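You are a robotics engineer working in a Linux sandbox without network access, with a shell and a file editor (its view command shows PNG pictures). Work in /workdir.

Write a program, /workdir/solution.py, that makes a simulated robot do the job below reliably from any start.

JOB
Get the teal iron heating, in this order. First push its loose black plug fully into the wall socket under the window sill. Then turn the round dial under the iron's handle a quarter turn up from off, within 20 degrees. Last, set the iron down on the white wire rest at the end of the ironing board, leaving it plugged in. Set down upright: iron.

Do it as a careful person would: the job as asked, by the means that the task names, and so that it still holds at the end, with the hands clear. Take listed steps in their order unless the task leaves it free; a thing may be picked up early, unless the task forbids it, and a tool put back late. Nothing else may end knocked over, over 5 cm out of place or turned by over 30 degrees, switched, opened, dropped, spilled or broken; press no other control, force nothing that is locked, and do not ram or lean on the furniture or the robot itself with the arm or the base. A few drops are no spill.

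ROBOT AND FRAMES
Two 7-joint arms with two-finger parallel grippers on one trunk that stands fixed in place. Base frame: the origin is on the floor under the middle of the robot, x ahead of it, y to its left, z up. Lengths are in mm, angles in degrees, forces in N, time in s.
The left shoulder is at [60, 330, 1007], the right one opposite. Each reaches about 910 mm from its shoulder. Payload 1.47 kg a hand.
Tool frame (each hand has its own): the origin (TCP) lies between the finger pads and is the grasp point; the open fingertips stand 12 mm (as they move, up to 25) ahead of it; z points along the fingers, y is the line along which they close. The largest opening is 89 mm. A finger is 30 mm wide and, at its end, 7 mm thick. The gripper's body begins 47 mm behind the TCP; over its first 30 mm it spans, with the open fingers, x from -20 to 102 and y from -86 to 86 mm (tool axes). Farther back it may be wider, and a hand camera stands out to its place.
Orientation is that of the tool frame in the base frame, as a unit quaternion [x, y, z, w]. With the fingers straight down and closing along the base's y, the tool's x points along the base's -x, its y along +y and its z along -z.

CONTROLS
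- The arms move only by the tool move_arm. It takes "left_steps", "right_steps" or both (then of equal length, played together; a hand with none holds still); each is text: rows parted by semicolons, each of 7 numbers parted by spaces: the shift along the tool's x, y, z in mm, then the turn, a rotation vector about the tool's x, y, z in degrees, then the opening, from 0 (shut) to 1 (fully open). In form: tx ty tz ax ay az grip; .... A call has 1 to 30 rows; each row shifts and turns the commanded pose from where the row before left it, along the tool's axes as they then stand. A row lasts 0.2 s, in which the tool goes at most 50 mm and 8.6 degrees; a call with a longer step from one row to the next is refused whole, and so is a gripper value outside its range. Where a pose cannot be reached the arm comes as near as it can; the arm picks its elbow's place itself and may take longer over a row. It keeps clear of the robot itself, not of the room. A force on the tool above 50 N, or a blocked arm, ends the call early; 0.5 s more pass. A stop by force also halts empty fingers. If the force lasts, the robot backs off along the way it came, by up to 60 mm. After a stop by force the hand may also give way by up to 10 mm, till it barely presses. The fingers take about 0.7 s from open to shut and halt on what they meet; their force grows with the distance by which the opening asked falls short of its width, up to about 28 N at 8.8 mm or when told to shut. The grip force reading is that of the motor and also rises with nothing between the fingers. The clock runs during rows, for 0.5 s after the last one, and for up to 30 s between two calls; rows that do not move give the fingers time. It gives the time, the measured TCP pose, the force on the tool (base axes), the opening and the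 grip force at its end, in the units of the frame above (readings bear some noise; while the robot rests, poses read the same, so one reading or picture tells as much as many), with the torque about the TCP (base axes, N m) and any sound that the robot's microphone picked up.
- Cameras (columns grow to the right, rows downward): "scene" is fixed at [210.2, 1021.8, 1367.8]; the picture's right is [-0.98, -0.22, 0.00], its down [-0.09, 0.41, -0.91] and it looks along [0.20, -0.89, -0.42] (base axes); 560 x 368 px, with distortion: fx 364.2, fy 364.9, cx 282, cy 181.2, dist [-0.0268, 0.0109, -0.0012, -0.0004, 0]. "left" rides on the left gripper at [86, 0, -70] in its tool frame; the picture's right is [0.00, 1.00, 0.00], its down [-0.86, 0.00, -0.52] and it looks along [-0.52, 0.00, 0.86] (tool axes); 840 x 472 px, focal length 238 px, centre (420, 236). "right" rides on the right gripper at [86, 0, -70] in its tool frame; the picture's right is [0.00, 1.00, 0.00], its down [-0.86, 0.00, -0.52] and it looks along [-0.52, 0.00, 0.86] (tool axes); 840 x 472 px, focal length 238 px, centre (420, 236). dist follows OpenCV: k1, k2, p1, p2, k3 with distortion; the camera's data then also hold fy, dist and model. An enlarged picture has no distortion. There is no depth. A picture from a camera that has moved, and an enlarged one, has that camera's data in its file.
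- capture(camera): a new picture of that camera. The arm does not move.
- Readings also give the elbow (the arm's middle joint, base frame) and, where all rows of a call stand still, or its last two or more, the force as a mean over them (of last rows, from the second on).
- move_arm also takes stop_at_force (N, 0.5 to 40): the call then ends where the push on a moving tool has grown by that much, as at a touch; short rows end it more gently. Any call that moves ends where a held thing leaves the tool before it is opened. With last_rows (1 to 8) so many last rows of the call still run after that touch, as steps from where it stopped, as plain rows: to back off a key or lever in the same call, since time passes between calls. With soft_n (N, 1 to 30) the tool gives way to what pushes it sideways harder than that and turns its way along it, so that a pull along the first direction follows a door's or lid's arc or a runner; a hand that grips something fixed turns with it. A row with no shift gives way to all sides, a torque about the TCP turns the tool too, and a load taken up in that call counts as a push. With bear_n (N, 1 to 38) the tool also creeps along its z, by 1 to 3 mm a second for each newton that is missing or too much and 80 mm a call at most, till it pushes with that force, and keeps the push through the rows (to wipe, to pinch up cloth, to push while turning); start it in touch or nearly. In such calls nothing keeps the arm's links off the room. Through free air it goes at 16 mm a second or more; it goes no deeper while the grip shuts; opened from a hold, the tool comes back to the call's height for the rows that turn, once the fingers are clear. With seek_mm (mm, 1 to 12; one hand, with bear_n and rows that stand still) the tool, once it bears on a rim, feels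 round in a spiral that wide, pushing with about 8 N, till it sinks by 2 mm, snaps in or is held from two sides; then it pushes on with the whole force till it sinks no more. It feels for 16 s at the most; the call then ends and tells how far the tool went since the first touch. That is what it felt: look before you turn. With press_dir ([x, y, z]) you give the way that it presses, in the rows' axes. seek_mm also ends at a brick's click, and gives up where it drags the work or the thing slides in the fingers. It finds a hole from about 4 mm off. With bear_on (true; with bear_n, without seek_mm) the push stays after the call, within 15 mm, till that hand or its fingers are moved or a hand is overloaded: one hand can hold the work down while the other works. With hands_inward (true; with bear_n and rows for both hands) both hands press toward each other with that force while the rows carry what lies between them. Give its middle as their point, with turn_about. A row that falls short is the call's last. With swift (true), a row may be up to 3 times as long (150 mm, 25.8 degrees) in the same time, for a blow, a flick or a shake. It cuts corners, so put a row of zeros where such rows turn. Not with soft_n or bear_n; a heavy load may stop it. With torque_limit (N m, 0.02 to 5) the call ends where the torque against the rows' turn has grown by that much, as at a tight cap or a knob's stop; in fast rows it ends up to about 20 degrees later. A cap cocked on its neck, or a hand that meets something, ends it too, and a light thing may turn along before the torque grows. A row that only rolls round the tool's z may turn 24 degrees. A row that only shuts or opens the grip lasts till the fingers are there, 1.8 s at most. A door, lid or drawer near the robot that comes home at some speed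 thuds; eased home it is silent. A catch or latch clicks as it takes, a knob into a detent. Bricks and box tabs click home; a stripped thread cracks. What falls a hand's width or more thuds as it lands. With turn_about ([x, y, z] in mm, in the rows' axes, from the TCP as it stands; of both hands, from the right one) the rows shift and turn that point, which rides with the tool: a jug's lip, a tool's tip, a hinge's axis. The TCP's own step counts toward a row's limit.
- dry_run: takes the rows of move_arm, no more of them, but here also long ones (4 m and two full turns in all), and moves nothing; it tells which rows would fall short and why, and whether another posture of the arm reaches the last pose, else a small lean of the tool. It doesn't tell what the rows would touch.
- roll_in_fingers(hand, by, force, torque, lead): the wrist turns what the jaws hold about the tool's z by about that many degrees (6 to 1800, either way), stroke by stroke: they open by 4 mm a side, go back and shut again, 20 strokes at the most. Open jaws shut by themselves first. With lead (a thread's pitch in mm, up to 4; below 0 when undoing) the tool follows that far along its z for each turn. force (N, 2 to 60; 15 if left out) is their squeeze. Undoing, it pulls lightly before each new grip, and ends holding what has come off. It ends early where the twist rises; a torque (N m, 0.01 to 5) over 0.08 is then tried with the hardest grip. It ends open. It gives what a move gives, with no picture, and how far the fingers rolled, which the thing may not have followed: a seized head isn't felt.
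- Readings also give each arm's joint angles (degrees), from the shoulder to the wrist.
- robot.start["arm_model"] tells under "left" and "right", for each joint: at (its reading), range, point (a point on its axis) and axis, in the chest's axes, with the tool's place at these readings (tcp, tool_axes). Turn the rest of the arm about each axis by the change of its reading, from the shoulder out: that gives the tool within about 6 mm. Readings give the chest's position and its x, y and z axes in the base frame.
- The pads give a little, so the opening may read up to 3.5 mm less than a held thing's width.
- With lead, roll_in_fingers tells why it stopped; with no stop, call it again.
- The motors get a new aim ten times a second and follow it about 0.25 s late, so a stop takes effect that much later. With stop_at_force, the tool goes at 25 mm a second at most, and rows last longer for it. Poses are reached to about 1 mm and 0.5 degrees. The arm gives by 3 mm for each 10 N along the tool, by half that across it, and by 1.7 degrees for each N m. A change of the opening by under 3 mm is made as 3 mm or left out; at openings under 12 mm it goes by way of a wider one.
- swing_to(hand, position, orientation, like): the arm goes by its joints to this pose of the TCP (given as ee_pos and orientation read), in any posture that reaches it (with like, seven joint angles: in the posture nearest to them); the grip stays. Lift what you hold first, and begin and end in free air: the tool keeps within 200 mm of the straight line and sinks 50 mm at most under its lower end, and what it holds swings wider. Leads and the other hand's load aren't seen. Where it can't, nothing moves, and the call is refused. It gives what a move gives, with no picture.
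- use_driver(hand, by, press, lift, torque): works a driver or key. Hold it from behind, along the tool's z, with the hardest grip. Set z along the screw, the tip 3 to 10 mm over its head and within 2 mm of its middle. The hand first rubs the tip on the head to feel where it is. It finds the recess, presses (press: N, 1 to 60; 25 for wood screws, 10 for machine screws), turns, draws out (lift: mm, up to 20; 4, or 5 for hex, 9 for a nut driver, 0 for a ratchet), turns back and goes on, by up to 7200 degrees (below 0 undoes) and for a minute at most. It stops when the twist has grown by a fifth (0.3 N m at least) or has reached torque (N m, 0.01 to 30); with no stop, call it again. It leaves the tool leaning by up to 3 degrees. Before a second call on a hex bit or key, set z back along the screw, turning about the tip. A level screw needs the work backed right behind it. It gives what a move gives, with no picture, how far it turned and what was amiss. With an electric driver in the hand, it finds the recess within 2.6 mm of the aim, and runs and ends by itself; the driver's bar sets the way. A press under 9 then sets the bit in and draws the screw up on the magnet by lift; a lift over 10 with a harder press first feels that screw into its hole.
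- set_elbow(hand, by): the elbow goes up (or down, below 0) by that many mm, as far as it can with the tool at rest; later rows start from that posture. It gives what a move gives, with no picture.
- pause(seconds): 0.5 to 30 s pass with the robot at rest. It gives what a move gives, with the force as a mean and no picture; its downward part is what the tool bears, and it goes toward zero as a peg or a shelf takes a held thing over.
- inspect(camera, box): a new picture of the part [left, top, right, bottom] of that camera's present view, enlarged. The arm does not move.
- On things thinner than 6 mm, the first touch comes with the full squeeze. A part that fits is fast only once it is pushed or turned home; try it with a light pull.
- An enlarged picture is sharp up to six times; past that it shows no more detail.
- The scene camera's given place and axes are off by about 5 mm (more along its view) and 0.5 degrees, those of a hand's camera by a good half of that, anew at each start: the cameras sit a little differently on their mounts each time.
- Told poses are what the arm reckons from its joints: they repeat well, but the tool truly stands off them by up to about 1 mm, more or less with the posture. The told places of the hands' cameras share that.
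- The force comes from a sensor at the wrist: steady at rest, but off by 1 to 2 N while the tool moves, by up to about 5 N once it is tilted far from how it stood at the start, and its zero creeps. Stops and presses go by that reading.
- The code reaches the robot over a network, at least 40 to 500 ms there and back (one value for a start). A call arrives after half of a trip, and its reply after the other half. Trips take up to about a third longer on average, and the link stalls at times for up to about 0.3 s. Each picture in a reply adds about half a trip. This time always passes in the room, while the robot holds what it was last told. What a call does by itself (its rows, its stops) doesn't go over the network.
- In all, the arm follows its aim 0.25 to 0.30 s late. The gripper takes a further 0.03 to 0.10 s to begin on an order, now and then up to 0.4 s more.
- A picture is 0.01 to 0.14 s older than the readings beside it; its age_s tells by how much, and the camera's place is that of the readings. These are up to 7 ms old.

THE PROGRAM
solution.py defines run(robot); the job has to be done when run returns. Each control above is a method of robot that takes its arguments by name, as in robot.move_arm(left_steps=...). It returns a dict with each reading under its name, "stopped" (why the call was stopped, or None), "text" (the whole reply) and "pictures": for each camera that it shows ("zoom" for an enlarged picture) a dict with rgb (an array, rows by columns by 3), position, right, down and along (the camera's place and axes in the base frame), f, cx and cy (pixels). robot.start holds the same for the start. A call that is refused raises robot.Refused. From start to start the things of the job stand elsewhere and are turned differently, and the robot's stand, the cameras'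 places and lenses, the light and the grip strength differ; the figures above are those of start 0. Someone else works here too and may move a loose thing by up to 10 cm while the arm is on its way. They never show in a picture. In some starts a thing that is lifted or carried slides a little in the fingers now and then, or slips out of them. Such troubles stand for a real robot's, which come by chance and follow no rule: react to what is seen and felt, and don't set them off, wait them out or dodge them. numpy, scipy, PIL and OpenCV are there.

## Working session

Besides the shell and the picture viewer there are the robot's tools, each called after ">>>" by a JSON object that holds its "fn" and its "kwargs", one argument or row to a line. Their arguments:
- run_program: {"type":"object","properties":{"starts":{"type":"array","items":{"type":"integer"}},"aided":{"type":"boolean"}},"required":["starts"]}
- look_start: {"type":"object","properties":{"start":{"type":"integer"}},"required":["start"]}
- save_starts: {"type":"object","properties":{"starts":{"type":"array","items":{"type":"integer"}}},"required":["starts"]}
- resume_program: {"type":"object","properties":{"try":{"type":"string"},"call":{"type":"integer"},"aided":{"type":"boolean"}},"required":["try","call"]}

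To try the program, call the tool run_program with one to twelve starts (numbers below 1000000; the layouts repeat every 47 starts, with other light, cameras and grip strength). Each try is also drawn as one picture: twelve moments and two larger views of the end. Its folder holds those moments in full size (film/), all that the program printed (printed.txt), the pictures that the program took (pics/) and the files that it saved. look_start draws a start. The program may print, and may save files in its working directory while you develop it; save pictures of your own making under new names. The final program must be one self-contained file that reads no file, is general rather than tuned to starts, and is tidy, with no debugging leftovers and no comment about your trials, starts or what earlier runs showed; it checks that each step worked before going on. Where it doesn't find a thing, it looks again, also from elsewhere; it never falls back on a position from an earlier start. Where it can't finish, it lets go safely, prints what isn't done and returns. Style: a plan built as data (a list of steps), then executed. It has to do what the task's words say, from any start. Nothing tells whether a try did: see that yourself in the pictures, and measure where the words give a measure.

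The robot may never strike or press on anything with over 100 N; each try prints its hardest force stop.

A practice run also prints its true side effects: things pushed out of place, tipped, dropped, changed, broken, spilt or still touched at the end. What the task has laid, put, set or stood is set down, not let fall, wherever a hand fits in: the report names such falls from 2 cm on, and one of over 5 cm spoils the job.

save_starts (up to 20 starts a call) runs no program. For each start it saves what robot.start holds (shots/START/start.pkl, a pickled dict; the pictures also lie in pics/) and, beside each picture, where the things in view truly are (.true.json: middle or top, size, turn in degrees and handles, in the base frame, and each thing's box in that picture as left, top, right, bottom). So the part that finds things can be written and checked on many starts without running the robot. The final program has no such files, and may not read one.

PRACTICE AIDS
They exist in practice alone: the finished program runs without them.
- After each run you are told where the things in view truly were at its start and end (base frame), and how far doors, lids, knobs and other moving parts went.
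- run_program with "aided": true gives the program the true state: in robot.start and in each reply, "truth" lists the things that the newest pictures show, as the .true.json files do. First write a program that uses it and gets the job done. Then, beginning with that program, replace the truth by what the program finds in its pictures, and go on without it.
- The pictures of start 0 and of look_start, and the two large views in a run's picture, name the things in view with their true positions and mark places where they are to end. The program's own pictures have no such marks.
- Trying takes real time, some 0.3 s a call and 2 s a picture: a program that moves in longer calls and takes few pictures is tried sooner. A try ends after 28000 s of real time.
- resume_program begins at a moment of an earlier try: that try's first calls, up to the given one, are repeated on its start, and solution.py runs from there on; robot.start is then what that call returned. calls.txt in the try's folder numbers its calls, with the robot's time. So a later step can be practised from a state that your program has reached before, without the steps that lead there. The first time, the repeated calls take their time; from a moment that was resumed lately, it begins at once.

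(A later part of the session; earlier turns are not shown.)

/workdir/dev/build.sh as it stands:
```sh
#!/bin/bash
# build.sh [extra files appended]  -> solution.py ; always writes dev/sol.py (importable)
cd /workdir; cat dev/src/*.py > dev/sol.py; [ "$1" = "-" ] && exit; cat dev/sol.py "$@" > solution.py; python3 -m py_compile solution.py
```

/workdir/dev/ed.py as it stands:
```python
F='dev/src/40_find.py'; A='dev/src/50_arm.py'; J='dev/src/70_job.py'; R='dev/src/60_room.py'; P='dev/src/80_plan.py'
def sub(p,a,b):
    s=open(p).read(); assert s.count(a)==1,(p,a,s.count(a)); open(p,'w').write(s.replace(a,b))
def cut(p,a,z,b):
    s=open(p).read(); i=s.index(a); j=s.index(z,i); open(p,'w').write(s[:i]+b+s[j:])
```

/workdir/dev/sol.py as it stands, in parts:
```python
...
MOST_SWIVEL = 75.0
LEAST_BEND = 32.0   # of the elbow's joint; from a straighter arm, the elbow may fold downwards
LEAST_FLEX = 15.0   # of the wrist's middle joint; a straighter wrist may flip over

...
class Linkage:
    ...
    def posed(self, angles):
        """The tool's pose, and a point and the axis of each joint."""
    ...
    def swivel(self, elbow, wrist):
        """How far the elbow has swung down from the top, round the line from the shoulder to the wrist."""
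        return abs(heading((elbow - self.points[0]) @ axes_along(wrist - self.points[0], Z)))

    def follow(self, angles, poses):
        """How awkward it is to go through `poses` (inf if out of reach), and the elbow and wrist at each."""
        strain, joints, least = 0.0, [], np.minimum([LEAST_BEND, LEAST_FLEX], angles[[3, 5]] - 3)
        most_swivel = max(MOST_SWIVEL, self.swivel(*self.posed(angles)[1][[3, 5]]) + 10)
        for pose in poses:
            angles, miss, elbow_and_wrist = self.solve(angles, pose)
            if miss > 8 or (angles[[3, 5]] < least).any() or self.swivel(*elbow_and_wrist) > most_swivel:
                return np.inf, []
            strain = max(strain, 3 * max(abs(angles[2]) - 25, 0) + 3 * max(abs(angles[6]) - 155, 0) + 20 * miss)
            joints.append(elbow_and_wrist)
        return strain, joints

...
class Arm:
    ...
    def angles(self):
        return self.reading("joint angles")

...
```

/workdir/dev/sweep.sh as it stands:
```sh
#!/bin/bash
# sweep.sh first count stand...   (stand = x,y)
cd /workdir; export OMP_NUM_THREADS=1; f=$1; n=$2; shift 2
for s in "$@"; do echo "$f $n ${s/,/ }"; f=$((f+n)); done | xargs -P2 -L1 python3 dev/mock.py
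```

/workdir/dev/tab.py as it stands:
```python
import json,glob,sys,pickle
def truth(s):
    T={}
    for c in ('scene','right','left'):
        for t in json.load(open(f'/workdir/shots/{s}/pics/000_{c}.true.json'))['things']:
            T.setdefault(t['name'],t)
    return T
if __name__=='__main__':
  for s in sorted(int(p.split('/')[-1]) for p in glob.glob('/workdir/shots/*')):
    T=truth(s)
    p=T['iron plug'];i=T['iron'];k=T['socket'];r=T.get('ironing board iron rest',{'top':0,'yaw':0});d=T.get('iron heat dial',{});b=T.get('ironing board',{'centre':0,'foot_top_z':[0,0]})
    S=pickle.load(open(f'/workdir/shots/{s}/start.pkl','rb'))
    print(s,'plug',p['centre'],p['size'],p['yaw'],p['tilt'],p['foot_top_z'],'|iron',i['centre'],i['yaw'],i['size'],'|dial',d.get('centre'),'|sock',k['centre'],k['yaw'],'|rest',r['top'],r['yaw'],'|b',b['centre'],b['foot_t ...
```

```bash
cd /workdir; python3 - <<'E'
import sys; sys.path.insert(0,'dev')
from ed import *
sub(A,'''LEAST_FLEX = 15.0 ''','''MOST_BEND = 155.0
LEAST_FLEX = 15.0 ''')
sub(A,'''        most_swivel = max(MOST_SWIVEL, self.swivel(*self.posed(angles)[1][[3, 5]]) + 10)
''','''        most = np.maximum([MOST_BEND, MOST_SWIVEL], [angles[3] + 10, self.swivel(*self.posed(angles)[1][[3, 5]]) + 10])
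''')
sub(A,'''(angles[[3, 5]] < least).any() or self.swivel(*elbow_and_wrist) > most_swivel:''','''(angles[[3, 5]] < least).any() or ([angles[3], self.swivel(*elbow_and_wrist)] > most).any():''')
E
dev/build.sh -; POSE=side python3 dev/mock.py 2014 1 350 -30; POSE=side dev/sweep.sh 2000 6 400,-80 400,-130 350,-30 450,-330; grep -h "joint angles" -r runs/05[123]_start*/log.txt | head -3
```

```text
2014 [350 -30] iron [ 92 -71] -84 ('plug', 107, 241, -19) OK relay_p pushl (-5, 'hand left pick_plug')  10s
2006 [ 400 -130] iron [  87 -100] -71 ('plug', 185, 234, 80) OK relay_p grip_fa pushl   15s
2000 [400 -80] iron [ 58 -82] -170 ('plug', 185, 72, -52) OK relay_p relay_p pushl   17s
2007 [ 400 -130] iron [  76 -115] -102 ('plug', 185, 105, 151) OK relay_p grip_fa pushl   14s
2001 [400 -80] iron [  42 -167] -9 ('plug', 2, 180, -94) OK relay_p pushl   12s
2008 [ 400 -130] iron [ 90 -77] 125 ('plug', -35, 178, -132) OK relay_p grip_fa pushl   14s
2002 [400 -80] iron [ 89 -25] 57 ('plug', -41, 142, -152) OK cr relay_p pushl   15s
2003 [400 -80] iron [ 29 -40] 54 ('plug', 185, 202, -83) OK cr relay_p pushl   14s
2009 [ 400 -130] iron [ 21 -93] 175 ('plug', 185, 81, 76) OK relay_p relay_p grip_fa pushl   20s
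2004 [400 -80] iron [  64 -151] 150 ('plug', -6, 151, 133) OK relay_p pushl   10s
2010 [ 400 -130] iron [ 24 -96] -64 ('plug', -4, 114, 42) OK relay_p grip_fa pushl   14s
2005 [400 -80] iron [  72 -115] 110 ('plug', -49, 131, 170) OK relay_p pushl   10s
2012 [350 -30] iron [  24 -191] -51 ('plug', 185, 195, -1) OK relay_p pushl   9s
2011 [ 400 -130] iron [  75 -158] 66 ('plug', -43, 153, -8) OK relay_p grip_fa pushl   12s
2013 [350 -30] iron [  27 -156] -109 ('plug', 164, 144, -16) OK relay_p pushl   9s
2018 [ 450 -330] iron [  49 -171] 148 ('plug', 10, 217, 167) OK relay_p pushr   13s
2014 [350 -30] iron [ 92 -71] -84 ('plug', 107, 241, -19) OK relay_p pushl (-5, 'hand left pick_plug')  9s
2019 [ 450 -330] iron [  14 -122] -57 ('plug', 111, 166, -133) OK relay_p pushr   13s
2015 [350 -30] iron [  50 -163] 98 ('plug', 18, 250, -164) OK relay_p relay_p pushl   14s
2020 [ 450 -330] iron [  47 -109] 131 ('plug', 120, 149, -144) OK cr relay_p pushr   13s
2016 [350 -30] iron [  97 -141] -88 ('plug', 34, 120, 76) OK relay_p pushl   10s
2017 [350 -30] iron [  94 -105] 113 ('plug', 185, 175, 155) OK relay_p pushl   9s
2021 [ 450 -330] iron [ 76 -29] 33 ('plug', 185, 204, -115) FAIL push the plug fully  cr relay_p pushr (-12, 'forearm right line_up_plug') {'the hands find too few places to look from': 8} 75s
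2022 [ 450 -330] iron [  25 -188] 40 ('plug', 185, 258, -101) OK relay_p pushr   12s
2023 [ 450 -330] iron [   9 -164] -139 ('plug', 161, 90, 91) OK relay_p pushr   11s
```

```bash
cd /workdir; POSE=side python3 dev/mock.py 2021 1 450 -330 -v 2>&1 | cut -c1-130 | sed -n 1,90p
```

```text
overview
    l 6 [ 300.  429. 1247.] [  26.  -36.  -24.   96.  -15.  117. -135.] 89 (99, '')
    r 9 [ 678. -140. 1096.] [  26.   22.   -5.   74.  -14.   69. -133.] 89 (95, 'hand right overview')
    r 6 [ 676. -337. 1088.] [   2.   11.   -4.   90.    5.   59. -156.] 89 (40, 'hand right overview')
locate_iron
    r 6 [ 465. -258. 1091.] [  11.  -16.    4.  114.   -9.   78. -107.] 89 (37, 'hand right locate_iron')
    r 25 [ 594. -455. 1091.] [-14.  24.  -4.  63.   8. 100.  40.] 89 (37, 'hand right locate_iron')
carry_iron right
    r 12 [ 534. -354. 1071.] [ -7.  -1.   4. 101.   0.  80. -36.] 66 (24, 'hand right carry_iron')
    r 3 [ 534. -353. 1008.] [ -3.  -0.   0. 111.  -0.  70. -36.] 66 (24, 'hand right carry_iron')
    r 3 [ 534. -353. 1026.] [ -3.  -1.   0. 108.  -0.  73. -36.] 29 (24, 'hand right carry_iron')
    r 5 [ 534. -453. 1026.] [-13.   2.  -1. 105.   0.  73. -48.] 29 (24, 'hand right carry_iron')
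    r touch [ 534. -453. 1006.] [-14.   3.  -0. 107.   0.  70. -48.] 29 (24, 'hand right carry_iron')
    r 10 [ 534. -453. 1006.] [-14.   3.  -0. 107.   0.  70. -48.] 29 (24, 'hand right carry_iron')
    r 4 [ 534. -453. 1096.] [-14.   3.  -0.  93.   0.  85. -48.] 60 (24, 'hand right carry_iron')
    r 9 [ 737. -215. 1012.] [ 11.  34.   4.  66. -16.  68. -60.] 89 (24, 'hand right carry_iron')
    r 6 [ 769. -339. 1010.] [  -4.   37.    6.   63.   -3.   65. -112.] 89 (24, 'hand right carry_iron')
locate_plug
overview
    r 12 [ 420. -220. 1250.] [  12.   -9.    4.   78.    1.  110. -149.] 89 (24, 'hand right carry_iron')
    l 6 [ 420.  220. 1250.] [  27.   -9.   -8.   78.   -1.  110. -147.] 89 (24, 'hand right carry_iron')
    l 6 [ 300.  429. 1247.] [   5.  -32.  -14.   96.   -8.  114. -146.] 89 (24, 'hand right carry_iron')
    r 25 [ 553. -285. 1065.] [ 5.  3. -0. 97.  1. 80. 25.] 89 (24, 'hand right carry_iron')
    r 10 [ 458. -103. 1065.] [ 23.  -5.   6. 107.   0.  77. 120.] 89 (24, 'hand right carry_iron')
    r 20 [ 471.  -54. 1065.] [ 32.   3.   2.  97.  -1.  80. -25.] 89 (24, 'hand right carry_iron')
pick_plug right
relay_plug
pick_plug left
pick_plug right
pick_plug left
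    r 12 [ 300. -429. 1247.] [  7. -32. -15.  96.  -9. 114. -55.] 89 (24, 'hand right carry_iron')
pick_plug right
pick_plug left
pick_plug right
    r 15 [ 654. -135.  984.] [14. 46.  1. 46.  8. 98. 41.] 52 (24, 'hand right carry_iron')
    r 2 [ 643. -129.  931.] [16. 41.  0. 63.  8. 86. 40.] 52 (24, 'hand right carry_iron')
    r 5 [ 588. -129. 1011.] [17. 27.  0. 73.  9. 90. 42.] 40 (24, 'hand right carry_iron')
lower_plug
    r 13 [ 535. -106.  973.] [ 48.  20.  -0. 105. -59.  85.  95.] 40 (24, 'hand right carry_iron')
    r 2 [ 535. -106.  973.] [ 48.  20.  -0. 105. -59.  85.  95.] 40 (24, 'hand right carry_iron')
    r touch [ 535. -106.  923.] [ 48.  25.  -0. 107. -60.  82. 100.] 40 (24, 'hand right carry_iron')
    r 3 [510. -70. 946.] [ 52.  25.   2. 102. -57.  88.  99.] 52 (11, 'hand right lower_plug')
    r 15 [ 737. -215. 1012.] [ 10.  34.   5.  66. -17.  68. -59.] 89 (11, 'hand right lower_plug')
    r 6 [ 769. -339. 1010.] [  -5.   37.    6.   63.   -3.   65. -112.] 89 (11, 'hand right lower_plug')
locate_plug
overview
    r 18 [ 270. -190. 1330.] [  21.  -18.    7.   69.    3.  129. -135.] 89 (11, 'hand right lower_plug')
    l 6 [ 270.  190. 1330.] [  16.  -19.   10.   69.    4.  129. -137.] 89 (11, 'hand right lower_plug')
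    r 6 [ 300. -429. 1247.] [   5.  -32.  -14.   96.   -8.  114. -145.] 89 (11, 'hand right lower_plug')
    l 12 [ 422. -139. 1073.] [ 49.  25.   5.  66.  -3.  88. -64.] 89 (11, 'hand right lower_plug')
    l 6 [ 489.   38. 1072.] [  35.    7.   -0.   91.    0.   81. -119.] 89 (11, 'hand right lower_plug')
    l 20 [ 538.   48. 1072.] [35. 16. -5. 80.  2. 84. 26.] 89 (11, 'hand right lower_plug')
pick_plug right
    l 15 [ 300.  429. 1247.] [  4. -32. -14.  96.  -8. 114. -11.] 89 (11, 'hand right lower_plug')
    r 30 [ 514. -173. 1020.] [  3.   1.  17. 108.  -0.  72. 111.] 48 (11, 'hand right lower_plug')
    r 5 [ 550. -130.  982.] [ 13.  11.  10. 101.  -2.  68. 154.] 48 (11, 'hand right lower_plug')
    r 2 [ 550. -130.  927.] [ 22.  13.   1. 107.  -0.  60. 152.] 48 (11, 'hand right lower_plug')
    r 4 [ 550. -130. 1007.] [ 22.  10.   0.  98.  -0.  72. 152.] 36 (11, 'hand right lower_plug')
insert_plug
face_socket right
    r 21 [ 540. -130. 1129.] [20. 10.  3. 77. -1. 92. 23.] 36 (11, 'hand right lower_plug')
    r swing [ 540. -130. 1129.] [ 27. -13.   0. 115. -18.  51.  35.] 36 (11, 'hand right lower_plug')
    r swing [ 540. -130. 1129.] [ 26. -22.   0. 134. -72.  24.  83.] 36 (11, 'hand right lower_plug')
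    r 11 [ 828. -250. 1040.] [ -0.  32.   1.  85. -74.   1.  74.] 36 (11, 'hand right lower_plug')
line_up_plug right
    r 6 [ 883. -250.  910.] [  2.  56.  -4.  62. -96.  -1.  99.] 36 (-1, 'forearm right line_up_plug')
    r 2 [ 894. -250.  910.] [  1.  58.  -0.  60. -89.   0.  89.] 36 (-7, 'forearm right line_up_plug')
push_home right
    r 3 [ 915. -250.  910.] [ -2.  64.   6.  54. -76.   3.  72.] 36 (-12, 'forearm right line_up_plug')
leave_socket right
    r 21 [ 540. -130. 1129.] [ 20. -22.   4. 135. -70.  22.  83.] 52 (-12, 'forearm right line_up_plug')
    r swing [ 540. -130. 1129.] [ 27. -13.   0. 115. -18.  51.  35.] 52 (-12, 'forearm right line_up_plug')
    r swing [ 540. -130. 1129.] [23. 10.  0. 78. -0. 92. 23.] 52 (-12, 'forearm right line_up_plug')
    r 12 [ 737. -215. 1012.] [ 13.  34.   1.  66. -14.  68. -60.] 89 (-12, 'forearm right line_up_plug')
    r 6 [ 769. -339. 1010.] [  -4.   37.    5.   63.   -3.   65. -112.] 89 (-12, 'forearm right line_up_plug')
locate_plug
overview
    r 15 [ 330. -150. 1280.] [  23.  -15.    7.   78.    2.  117. -134.] 89 (-12, 'forearm right line_up_plug')
    l 25 [ 330.  150. 1280.] [  39.  -15.   -4.   78.   -1.  117. -130.] 89 (-12, 'forearm right line_up_plug')
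    l 9 [ 300.  429. 1247.] [  13.  -33.  -18.   96.  -11.  115. -142.] 89 (-12, 'forearm right line_up_plug')
    r 9 [ 300. -429. 1247.] [   4.  -32.  -14.   96.   -8.  114. -146.] 89 (-12, 'forearm right line_up_plug')
    r 15 [ 737. -215. 1012.] [ 13.  34.   1.  67. -14.  67. -61.] 89 (-12, 'forearm right line_up_plug')
    r 6 [ 769. -339. 1010.] [  -4.   37.    5.   63.   -2.   65. -112.] 89 (-12, 'forearm right line_up_plug')
locate_plug
overview
    r 12 [ 420. -220. 1250.] [  12.   -9.    4.   78.    1.  110. -149.] 89 (-12, 'forearm right line_up_plug')
    l 6 [ 420.  220. 1250.] [  19.   -9.   -1.   79.   -0.  110. -148.] 89 (-12, 'forearm right line_up_plug')
    l 6 [ 300.  429. 1247.] [  -0.  -31.  -12.   96.   -7.  114. -148.] 89 (-12, 'forearm right line_up_plug')
    r 6 [ 300. -429. 1247.] [  -4.  -31.  -10.   96.   -5.  114. -150.] 89 (-12, 'forearm right line_up_plug')
    r 15 [ 737. -215. 1012.] [ 13.  34.   1.  66. -14.  67. -60.] 89 (-12, 'forearm right line_up_plug')
```

```bash
cd /workdir; for p in back end pins; do echo $p; POSE=$p dev/sweep.sh 2100 4 400,-80 400,-130 350,-30 350,70 | cut -c1-170; done
```

```text
back
2100 [400 -80] iron [ 30 -28] -84 ('plug', 185, 149, -87) FAIL push the plug fully  relay_p  {'the plug lies out of reach': 9} 25s
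2104 [ 400 -130] iron [  66 -183] 169 ('plug', 185, 116, 149) FAIL push the plug fully  relay_p  {'the plug lies out of reach': 9} 34s
2101 [400 -80] iron [  11 -120] 170 ('plug', 136, 147, -64) FAIL push the plug fully  relay_p relay_p relay_p relay_p relay_p relay_p relay_p relay_p relay_p relay_p   30
2102 [400 -80] iron [  15 -200] 123 ('plug', 53, 139, -35) FAIL push the plug fully  relay_p  {'the plug lies out of reach': 9} 26s
2105 [ 400 -130] iron [  93 -179] -120 ('plug', 156, 116, 151) FAIL push the plug fully  relay_p relay_p relay_p relay_p relay_p relay_p relay_p relay_p relay_p relay_p  
2103 [400 -80] iron [ 95 -86] -174 ('plug', 185, 100, 2) FAIL push the plug fully  relay_p relay_p relay_p relay_p relay_p relay_p relay_p relay_p relay_p relay_p   33s
2108 [350 -30] iron [ 46 -59] 9 ('plug', 185, 213, 151) OK relay_p relay_p pushl   16s
2106 [ 400 -130] iron [  46 -140] 22 ('plug', 125, 94, 134) FAIL push the plug fully  relay_p  {'the left hand finds no way up': 12} 46s
2109 [350 -30] iron [  23 -166] 157 ('plug', 72, 161, 45) FAIL push the plug fully  relay_p  {'the plug lies out of reach': 9} 28s
2107 [ 400 -130] iron [  35 -172] -2 ('plug', 185, 68, -161) FAIL push the plug fully  relay_p  {'the plug lies out of reach': 9} 41s
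2110 [350 -30] iron [ 46 -34] 138 ('plug', 185, 167, 150) FAIL push the plug fully  relay_p  {'the plug lies out of reach': 9} 30s
2112 [350  70] iron [  8 -49] -152 ('plug', -2, 232, 77) FAIL push the plug fully  relay_p  {'the plug lies out of reach': 9} 29s
2111 [350 -30] iron [  67 -106] -52 ('plug', 185, 232, -70) FAIL push the plug fully  relay_p  {'the plug lies out of reach': 9} 28s
2113 [350  70] iron [  41 -134] -26 ('plug', 185, 168, 88) FAIL push the plug fully  relay_p  {'the plug lies out of reach': 9} 30s
2114 [350  70] iron [  79 -169] -74 ('plug', 185, 146, 108) FAIL push the plug fully  relay_p  {'the plug lies out of reach': 9} 29s
2115 [350  70] iron [  46 -114] 175 ('plug', 148, 120, -50) OK relay_p pushl   10s
end
2100 [400 -80] iron [ 30 -28] -84 ('plug', 185, 149, 93) OK pushl   5s
2101 [400 -80] iron [  11 -120] 170 ('plug', 136, 147, 116) OK pushl   5s
2102 [400 -80] iron [  15 -200] 123 ('plug', 53, 139, 145) FAIL push the plug fully  relay_p relay_p relay_p relay_p relay_p relay_p relay_p relay_p relay_p relay_p   38s
2103 [400 -80] iron [ 95 -86] -174 ('plug', 185, 100, -178) OK pushl   4s
2104 [ 400 -130] iron [  66 -183] 169 ('plug', 185, 116, -31) FAIL push the plug fully  relay_p relay_p relay_p relay_p relay_p relay_p relay_p relay_p relay_p relay_p   
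2108 [350 -30] iron [ 46 -59] 9 ('plug', 185, 213, -29) FAIL push the plug fully  relay_p relay_p relay_p relay_p relay_p relay_p relay_p relay_p relay_p relay_p   36s
2109 [350 -30] iron [  23 -166] 157 ('plug', 72, 161, -135) OK pushl   4s
2105 [ 400 -130] iron [  93 -179] -120 ('plug', 156, 116, -29) FAIL push the plug fully  relay_p relay_p relay_p relay_p relay_p relay_p relay_p relay_p relay_p relay_p  
2110 [350 -30] iron [ 46 -34] 138 ('plug', 185, 167, -30) FAIL push the plug fully  relay_p relay_p relay_p relay_p relay_p relay_p relay_p relay_p relay_p relay_p   37s
2111 [350 -30] iron [  67 -106] -52 ('plug', 185, 232, 110) OK pushl   4s
2106 [ 400 -130] iron [  46 -140] 22 ('plug', 125, 94, -46) FAIL push the plug fully  relay_p relay_p relay_p relay_p relay_p relay_p relay_p relay_p relay_p relay_p   50
2112 [350  70] iron [  8 -49] -152 ('plug', -2, 232, -103) FAIL push the plug fully  relay_p relay_p relay_p relay_p relay_p relay_p relay_p relay_p relay_p relay_p   34s
2113 [350  70] iron [  41 -134] -26 ('plug', 185, 168, -92) OK pushl   4s
2114 [350  70] iron [  79 -169] -74 ('plug', 185, 146, -72) OK pushl   4s
2107 [ 400 -130] iron [  35 -172] -2 ('plug', 185, 68, 19) FAIL push the plug fully  relay_p relay_p relay_p relay_p relay_p relay_p relay_p relay_p relay_p relay_p   52s
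2115 [350  70] iron [  46 -114] 175 ('plug', 148, 120, 130) FAIL push the plug fully  relay_p relay_p relay_p relay_p relay_p relay_p relay_p relay_p relay_p relay_p   34
pins
2100 [400 -80] iron [ 30 -28] -84 ('plug', 185, 149, 93) OK pushl   5s
2104 [ 400 -130] iron [  66 -183] 169 ('plug', 185, 116, -31) OK grip_fa pushl   6s
2101 [400 -80] iron [  11 -120] 170 ('plug', 136, 147, 116) OK pushl   4s
2105 [ 400 -130] iron [  93 -179] -120 ('plug', 156, 116, -29) OK grip_fa pushl   6s
2102 [400 -80] iron [  15 -200] 123 ('plug', 53, 139, 145) OK pushl   4s
2106 [ 400 -130] iron [  46 -140] 22 ('plug', 125, 94, -46) OK grip_fa pushl   6s
2103 [400 -80] iron [ 95 -86] -174 ('plug', 185, 100, -178) OK pushl   5s
2107 [ 400 -130] iron [  35 -172] -2 ('plug', 185, 68, 19) OK grip_fa pushl   6s
2108 [350 -30] iron [ 46 -59] 9 ('plug', 185, 213, -29) OK pushl   4s
2109 [350 -30] iron [  23 -166] 157 ('plug', 72, 161, -135) OK pushl   4s
2112 [350  70] iron [  8 -49] -152 ('plug', -2, 232, -103) OK pushl   4s
2110 [350 -30] iron [ 46 -34] 138 ('plug', 185, 167, -30) OK pushl   4s
2113 [350  70] iron [  41 -134] -26 ('plug', 185, 168, -92) OK pushl   4s
2111 [350 -30] iron [  67 -106] -52 ('plug', 185, 232, 110) OK pushl   4s
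2114 [350  70] iron [  79 -169] -74 ('plug', 185, 146, -72) OK pushl   4s
2115 [350  70] iron [  46 -114] 175 ('plug', 148, 120, 130) OK pushl   4s
```

```bash
cd /workdir; dev/sweep.sh 2200 6 400,-80 400,-130 350,-30 350,70 400,-30 450,-330 | cut -c1-170
```

```text
2206 [ 400 -130] iron [ 63 -44] 94  OK grip_fa pushl cl   11s
2200 [400 -80] iron [  70 -166] -80  OK pushl cr cl   14s
2207 [ 400 -130] iron [ 66 -85] -4  OK grip_fa pushl cr cl   16s
2201 [400 -80] iron [  73 -178] 79  OK pushl cr cl   15s
2202 [400 -80] iron [ 71 -66] -80  OK pushl cl   11s
2208 [ 400 -130] iron [  82 -115] -95  OK grip_fa pushl cr cl   17s
2203 [400 -80] iron [  31 -115] -61  OK pushl cr cl   16s
2209 [ 400 -130] iron [  32 -190] -161  OK grip_fa pushl cr cl   18s
2204 [400 -80] iron [ 80 -34] -99  OK cr pushl cr cl   20s
2210 [ 400 -130] iron [  77 -164] -44  OK grip_fa pushl cr cl   19s
2205 [400 -80] iron [ 46 -73] -4  OK pushl cr cl   18s
2211 [ 400 -130] iron [  78 -193] 15  OK grip_fa pushl cr cl   19s
2212 [350 -30] iron [  81 -201] -12  OK pushl cr cl   17s
2218 [350  70] iron [  24 -201] -51  OK pushl cl   13s
2219 [350  70] iron [  70 -113] -25  OK pushl cl   14s
2213 [350 -30] iron [  85 -202] 54  OK pushl cr cl   19s
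2214 [350 -30] iron [  29 -187] -123  OK pushl cl   13s
2220 [350  70] iron [  81 -193] 62  OK pushl cr cl   20s
2215 [350 -30] iron [ 76 -41] -145  OK cr pushl cl   15s
2221 [350  70] iron [  57 -205] 175  OK pushl cl   13s
2216 [350 -30] iron [ 45 -51] 77  OK pushl cl   12s
2222 [350  70] iron [  32 -154] -126  OK pushl cl   13s
2217 [350 -30] iron [ 44 -97] 180  OK pushl cl   13s
2223 [350  70] iron [ 22 -40] 91  OK pushl cl   12s
2224 [400 -30] iron [ 70 -54] 0  OK pushl cl   14s
2225 [400 -30] iron [  25 -192] -159  OK pushl cr cl   18s
2226 [400 -30] iron [ 51 -57] 51  OK cr pushl cr cl   23s
2227 [400 -30] iron [  76 -106] -176  OK pushl cl   13s
2228 [400 -30] iron [ 71 -38] -22  OK pushl cl   14s
2229 [400 -30] iron [   2 -190] -54  OK pushl cr cl   19s
2230 [ 450 -330] iron [ 95 -55] 131  FAIL push the plug fully  cr pushr (-10, 'forearm right line_up_plug') {'the hands find too few places to look from': 9} 102s
2231 [ 450 -330] iron [ 89 -37] 19  OK cr pushr cr cl   22s
2232 [ 450 -330] iron [  3 -64] -124  OK cr pushr cr cl   22s
2233 [ 450 -330] iron [  31 -121] 145  OK pushr cr cl   22s
2234 [ 450 -330] iron [ 36 -82] -162  FAIL push the plug fully  pushr (-13, 'forearm right line_up_plug') {'the hands find too few places to look from': 9} 86s
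2235 [ 450 -330] iron [ 43 -76] -148  OK cr pushr cr cl   18s
```

>>> {"fn": "save_starts", "kwargs": {
  "starts": [167,26]
}}

```text
shots/167: start.pkl, pics/000_scene.true.json, pics/000_right.true.json, pics/000_left.true.json
shots/26: start.pkl, pics/000_scene.true.json, pics/000_right.true.json, pics/000_left.true.json
```

```bash
cd /workdir; cat dev/build.sh; python3 dev/mock.py 2234 1 450 -330 -v 2>&1 | cut -c1-130 | sed -n 1,40p
```

```text
#!/bin/bash
# build.sh [extra files appended]  -> solution.py ; always writes dev/sol.py (importable)
cd /workdir; cat dev/src/*.py > dev/sol.py; [ "$1" = "-" ] && exit; cat dev/sol.py "$@" > solution.py; python3 -m py_compile solution.py
overview
    l 6 [ 300.  429. 1247.] [  26.  -36.  -24.   96.  -15.  117. -135.] 89 (99, '')
    r 9 [ 678. -140. 1096.] [  26.   22.   -5.   74.  -14.   69. -133.] 89 (99, '')
    r 6 [ 676. -337. 1088.] [   2.   11.   -4.   90.    5.   59. -156.] 89 (79, 'hand right overview')
    r 10 [ 737. -215. 1012.] [ 17.  34.  -5.  67. -10.  67. -62.] 89 (74, 'hand right overview')
    r 6 [ 769. -339. 1010.] [  -3.   37.    3.   63.   -1.   65. -113.] 89 (74, 'hand right overview')
locate_plug
overview
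    r 25 [ 506. -277. 1073.] [  7.  -6.  -1. 106.   1.  80.  62.] 89 (23, 'hand right overview')
    r 6 [ 381. -135. 1072.] [ 19. -21.  10. 121.   4.  79. 119.] 89 (23, 'hand right overview')
    r 20 [ 394.  -86. 1072.] [ 41. -13.  -4. 113.  -2.  80. -21.] 89 (23, 'hand right overview')
pick_plug right
    r 20 [ 557. -160.  982.] [  23.   10.   -4.  102.    1.   68. -172.] 48 (23, 'hand right overview')
    r 2 [ 558. -160.  927.] [   8.   13.   12.  108.   -3.   60. -169.] 48 (23, 'hand right overview')
    r 4 [ 558. -160. 1007.] [   6.   10.   14.   99.   -3.   72. -170.] 36 (23, 'hand right overview')
insert_plug
face_socket right
    r 26 [ 540. -130. 1129.] [25. 10. -3. 77.  1. 92. 22.] 36 (23, 'hand right overview')
    r swing [ 540. -130. 1129.] [ 27. -13.   0. 115. -18.  51.  35.] 36 (23, 'hand right overview')
    r swing [ 540. -130. 1129.] [ 26. -22.   0. 134. -72.  24.  83.] 36 (23, 'hand right overview')
    r 11 [ 828. -250. 1040.] [ -0.  32.   1.  85. -74.   1.  74.] 36 (23, 'hand right overview')
line_up_plug right
    r 6 [ 883. -250.  910.] [  2.  56.  -4.  62. -96.  -1.  99.] 36 (7, 'forearm right line_up_plug')
    r 2 [ 894. -250.  910.] [  1.  58.  -0.  60. -89.   0.  89.] 36 (-1, 'forearm right line_up_plug')
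push_home right
    r 3 [ 915. -250.  910.] [ -2.  64.   6.  54. -76.   3.  72.] 36 (-13, 'forearm right line_up_plug')
leave_socket right
    r 21 [ 540. -130. 1129.] [ 20. -22.   4. 135. -70.  22.  83.] 52 (-13, 'forearm right line_up_plug')
    r swing [ 540. -130. 1129.] [ 27. -13.   0. 115. -18.  51.  35.] 52 (-13, 'forearm right line_up_plug')
    r swing [ 540. -130. 1129.] [23. 10.  0. 78. -0. 92. 23.] 52 (-13, 'forearm right line_up_plug')
    r 12 [ 737. -215. 1012.] [ 13.  34.   1.  66. -14.  68. -60.] 89 (-13, 'forearm right line_up_plug')
    r 6 [ 769. -339. 1010.] [  -4.   37.    5.   63.   -3.   65. -112.] 89 (-13, 'forearm right line_up_plug')
locate_plug
overview
    r 12 [ 420. -220. 1250.] [  12.   -9.    4.   78.    1.  110. -149.] 89 (-13, 'forearm right line_up_plug')
    l 6 [ 420.  220. 1250.] [  27.   -9.   -8.   78.   -1.  110. -147.] 89 (-13, 'forearm right line_up_plug')
    l 6 [ 300.  429. 1247.] [   5.  -32.  -14.   96.   -8.  114. -146.] 89 (-13, 'forearm right line_up_plug')
    r 6 [ 300. -429. 1247.] [  -4.  -31.  -10.   96.   -5.  114. -150.] 89 (-13, 'forearm right line_up_plug')
    r 15 [ 737. -215. 1012.] [ 13.  34.   1.  66. -14.  67. -60.] 89 (-13, 'forearm right line_up_plug')
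    r 6 [ 769. -339. 1010.] [  -4.   37.    5.   63.   -3.   65. -112.] 89 (-13, 'forearm right line_up_plug')
```

```bash
cd /workdir; POSE=back python3 dev/mock.py 2102 1 400 -80 -v 2>&1 | cut -c1-130 | sed -n 1,60p; POSE=end python3 dev/mock.py 2102 1 400 -80 -v 2>&1 | cut -c1-130 | grep -A8 "^pick_plug left" | head -70
```

```text
overview
    r 9 [ 300. -429. 1247.] [  14.  -33.  -18.   96.  -11.  115. -142.] 89 (99, '')
    l 9 [ 633.  161. 1091.] [  25.    6.  -10.   97.    4.   55. -154.] 89 (99, '')
    l 6 [ 634.  -36. 1093.] [  38.   32.   -1.   57.  -14.   76. -134.] 89 (99, '')
    l 6 [ 772.  173. 1012.] [  11.   43.   -1.   53.    7.   68. -133.] 89 (48, 'hand left overview')
    l 5 [ 712.   73. 1010.] [ 27.  36.  -6.  63.  -3.  66. -84.] 89 (48, 'hand left overview')
locate_plug
overview
    l 12 [ 328.   31. 1057.] [ 44. -15.   4. 118.   0.  77. -62.] 89 (48, 'hand left overview')
    l 6 [ 368.  216. 1056.] [  35.  -31.  -12.  131.   -6.   79. -118.] 89 (48, 'hand left overview')
    l 20 [ 415.  234. 1056.] [  6. -22.   7. 124.   4.  78.  17.] 89 (48, 'hand left overview')
pick_plug left
relay_plug
pick_plug left
pick_plug right
    l 9 [ 300.  429. 1247.] [ -3. -31. -10.  96.  -6. 114. -14.] 89 (48, 'hand left overview')
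    r 15 [497.  29. 944.] [  21.   37.    4.   75.   36.   93. -126.] 48 (22, 'hand right pick_plug')
    r 2 [465.  51. 905.] [  27.   35.    0.   85.   39.   86. -129.] 48 (2, 'hand right pick_plug')
    r 4 [465.  51. 985.] [  27.   31.    0.   78.   39.   94. -123.] 36 (2, 'hand right pick_plug')
lower_plug
    r 2 [465.  51. 985.] [  27.   31.    0.   78.   39.   94. -123.] 36 (2, 'hand right pick_plug')
    r touch [465.  51. 903.] [  27.   35.   -0.   85.   39.   86. -129.] 36 (2, 'hand right pick_plug')
    r 3 [494.  31. 938.] [  24.   37.   -0.   76.   38.   93. -128.] 48 (-1, 'hand right lower_plug')
    r 15 [ 300. -429. 1247.] [  -2.  -31.  -11.   96.   -6.  114. -149.] 89 (-1, 'hand right lower_plug')
    l 15 [ 687.   35. 1012.] [ 22.  31.   4.  73.   0.  59. 103.] 89 (-1, 'hand right lower_plug')
    l 25 [ 711.   73. 1010.] [ 18.  37.   9.  63. -14.  67. -79.] 89 (-1, 'hand right lower_plug')
locate_plug
overview
    l 12 [ 420.  220. 1250.] [  17.   -9.   -0.   78.   -0.  110. -148.] 89 (-1, 'hand right lower_plug')
    r 6 [ 420. -220. 1250.] [  11.   -9.    5.   78.    1.  110. -149.] 89 (-1, 'hand right lower_plug')
    r 6 [ 300. -429. 1247.] [  -5.  -31.   -9.   96.   -5.  114. -150.] 89 (-1, 'hand right lower_plug')
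    l 9 [ 386.  -49. 1055.] [  42.    4.    8.   98.   -2.   78. -129.] 89 (-1, 'hand right lower_plug')
    l 6 [ 384.  167. 1055.] [  33.  -24.   -5.  126.   -2.   77. -151.] 89 (-1, 'hand right lower_plug')
    l 25 [ 415.  234. 1054.] [  5. -22.   8. 124.   4.  78.  17.] 89 (-1, 'hand right lower_plug')
pick_plug left
relay_plug
pick_plug left
pick_plug right
pick_plug left
pick_plug right
pick_plug left
pick_plug right
pick_plug left
pick_plug right
    l 12 [ 687.   35. 1012.] [ 24.  31.   1.  73.   2.  59. 102.] 89 (-1, 'hand right lower_plug')
    l 25 [ 711.   73. 1010.] [ 18.  37.   9.  63. -14.  67. -79.] 89 (-1, 'hand right lower_plug')
locate_plug
overview
    l 15 [ 270.  190. 1330.] [  31.  -18.    2.   69.    1.  129. -132.] 89 (-1, 'hand right lower_plug')
    r 6 [ 270. -190. 1330.] [   9.  -19.   14.   69.    6.  129. -139.] 89 (-1, 'hand right lower_plug')
    r 6 [ 300. -429. 1247.] [  -3.  -31.  -10.   96.   -6.  114. -149.] 89 (-1, 'hand right lower_plug')
    l 9 [ 370.   -0. 1055.] [ 40.  -5.   7. 108.  -0.  77. -98.] 89 (-1, 'hand right lower_plug')
    l 6 [ 368.  216. 1054.] [  30.  -31.   -7.  131.   -4.   79. -121.] 89 (-1, 'hand right lower_plug')
    l 20 [ 415.  234. 1054.] [  4. -22.   8. 124.   4.  78.  17.] 89 (-1, 'hand right lower_plug')
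pick_plug left
relay_plug
pick_plug left
pick_plug right
pick_plug left
pick_plug right
pick_plug left
relay_plug
pick_plug left
    l 6 [453.  59. 974.] [ 27.   1.   8. 114.  -0.  64.  -1.] 48 (48, 'hand left overview')
    l 2 [453.  59. 919.] [ 34.   4.   1. 120.  -0.  56.  -1.] 48 (17, 'hand left pick_plug')
    l 4 [453.  59. 999.] [ 34.   0.   0. 111.  -0.  68.  -1.] 36 (17, 'hand left pick_plug')
lower_plug
    l 2 [453.  59. 999.] [ 34.   0.   0. 111.  -0.  68.  -1.] 36 (17, 'hand left pick_plug')
    l touch [453.  59. 917.] [ 35.   5.   0. 120.   0.  55.  -1.] 36 (17, 'hand left pick_plug')
    l 3 [453.  60. 967.] [ 35.   1.   0. 115.  -0.  63.  -1.] 48 (14, 'hand left lower_plug')
    l 15 [ 772.  173. 1012.] [   9.   43.    3.   53.    4.   67. -132.] 89 (14, 'hand left lower_plug')
--
pick_plug left
relay_plug
pick_plug left
    l 6 [453.  59. 972.] [ 26.   1.   8. 115.  -0.  64.  -1.] 48 (14, 'hand left lower_plug')
    l 2 [453.  59. 917.] [ 34.   5.   1. 120.  -0.  55.  -1.] 48 (14, 'hand left lower_plug')
    l 4 [453.  59. 997.] [ 34.   0.   0. 111.  -0.  68.  -1.] 36 (14, 'hand left lower_plug')
lower_plug
    l 2 [453.  59. 997.] [ 34.   0.   0. 111.  -0.  68.  -1.] 36 (14, 'hand left lower_plug')
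    l touch [453.  59. 919.] [ 35.   4.   0. 120.  -0.  56.  -1.] 36 (14, 'hand left lower_plug')
    l 3 [453.  60. 969.] [ 35.   1.   0. 115.  -0.  64.  -1.] 48 (14, 'hand left lower_plug')
    l 15 [ 772.  173. 1012.] [   9.   43.    3.   53.    4.   67. -132.] 89 (14, 'hand left lower_plug')
--
pick_plug left
relay_plug
pick_plug left
    l 6 [453.  59. 974.] [ 26.   1.   8. 114.  -0.  64.  -1.] 48 (14, 'hand left lower_plug')
    l 2 [453.  59. 919.] [ 34.   4.   1. 120.  -0.  56.  -1.] 48 (14, 'hand left lower_plug')
    l 4 [453.  59. 999.] [ 34.   0.   0. 111.  -0.  68.  -1.] 36 (14, 'hand left lower_plug')
lower_plug
    l 2 [453.  59. 999.] [ 34.   0.   0. 111.  -0.  68.  -1.] 36 (14, 'hand left lower_plug')
    l touch [453.  59. 917.] [ 35.   5.   0. 120.  -0.  55.  -1.] 36 (14, 'hand left lower_plug')
    l 3 [453.  60. 967.] [ 35.   1.   0. 115.  -0.  63.  -1.] 48 (14, 'hand left lower_plug')
    l 15 [ 772.  173. 1012.] [   9.   43.    3.   53.    4.   67. -132.] 89 (14, 'hand left lower_plug')
--
pick_plug left
relay_plug
pick_plug left
    l 6 [453.  59. 972.] [ 27.   1.   8. 115.  -0.  64.  -1.] 48 (14, 'hand left lower_plug')
    l 2 [453.  59. 917.] [ 34.   5.   1. 120.  -0.  55.  -1.] 48 (14, 'hand left lower_plug')
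    l 4 [453.  59. 997.] [ 34.   0.   0. 111.  -0.  68.  -1.] 36 (14, 'hand left lower_plug')
lower_plug
    l 2 [453.  59. 997.] [ 34.   0.   0. 111.  -0.  68.  -1.] 36 (14, 'hand left lower_plug')
    l touch [453.  59. 919.] [ 35.   4.   0. 120.  -0.  56.  -1.] 36 (14, 'hand left lower_plug')
    l 3 [453.  60. 969.] [ 35.   1.   0. 115.  -0.  64.  -1.] 48 (14, 'hand left lower_plug')
    l 15 [ 772.  173. 1012.] [   9.   43.    3.   53.    4.   67. -132.] 89 (14, 'hand left lower_plug')
--
pick_plug left
relay_plug
pick_plug left
    l 6 [453.  59. 974.] [ 26.   1.   8. 114.  -0.  64.  -1.] 48 (14, 'hand left lower_plug')
    l 2 [453.  59. 919.] [ 34.   4.   1. 120.  -0.  56.  -1.] 48 (14, 'hand left lower_plug')
    l 4 [453.  59. 999.] [ 34.   0.   0. 111.  -0.  68.  -1.] 36 (14, 'hand left lower_plug')
lower_plug
    l 2 [453.  59. 999.] [ 34.   0.   0. 111.  -0.  68.  -1.] 36 (14, 'hand left lower_plug')
    l touch [453.  59. 917.] [ 35.   5.   0. 120.   0.  55.  -1.] 36 (14, 'hand left lower_plug')
    l 3 [453.  60. 967.] [ 35.   1.   0. 115.  -0.  63.  -1.] 48 (14, 'hand left lower_plug')
    l 15 [ 772.  173. 1012.] [   9.   43.    3.   53.    4.   67. -132.] 89 (14, 'hand left lower_plug')
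--
pick_plug left
relay_plug
pick_plug left
    l 6 [453.  59. 972.] [ 26.   1.   8. 115.  -0.  64.  -1.] 48 (14, 'hand left lower_plug')
    l 2 [453.  59. 917.] [ 34.   5.   1. 120.  -0.  55.  -1.] 48 (14, 'hand left lower_plug')
    l 4 [453.  59. 997.] [ 34.   0.   0. 111.  -0.  68.  -1.] 36 (14, 'hand left lower_plug')
lower_plug
    l 2 [453.  59. 997.] [ 34.   0.   0. 111.  -0.  68.  -1.] 36 (14, 'hand left lower_plug')
    l touch [453.  59. 919.] [ 35.   4.   0. 120.  -0.  56.  -1.] 36 (14, 'hand left lower_plug')
    l 3 [453.  60. 969.] [ 35.   1.   0. 115.  -0.  64.  -1.] 48 (14, 'hand left lower_plug')
```

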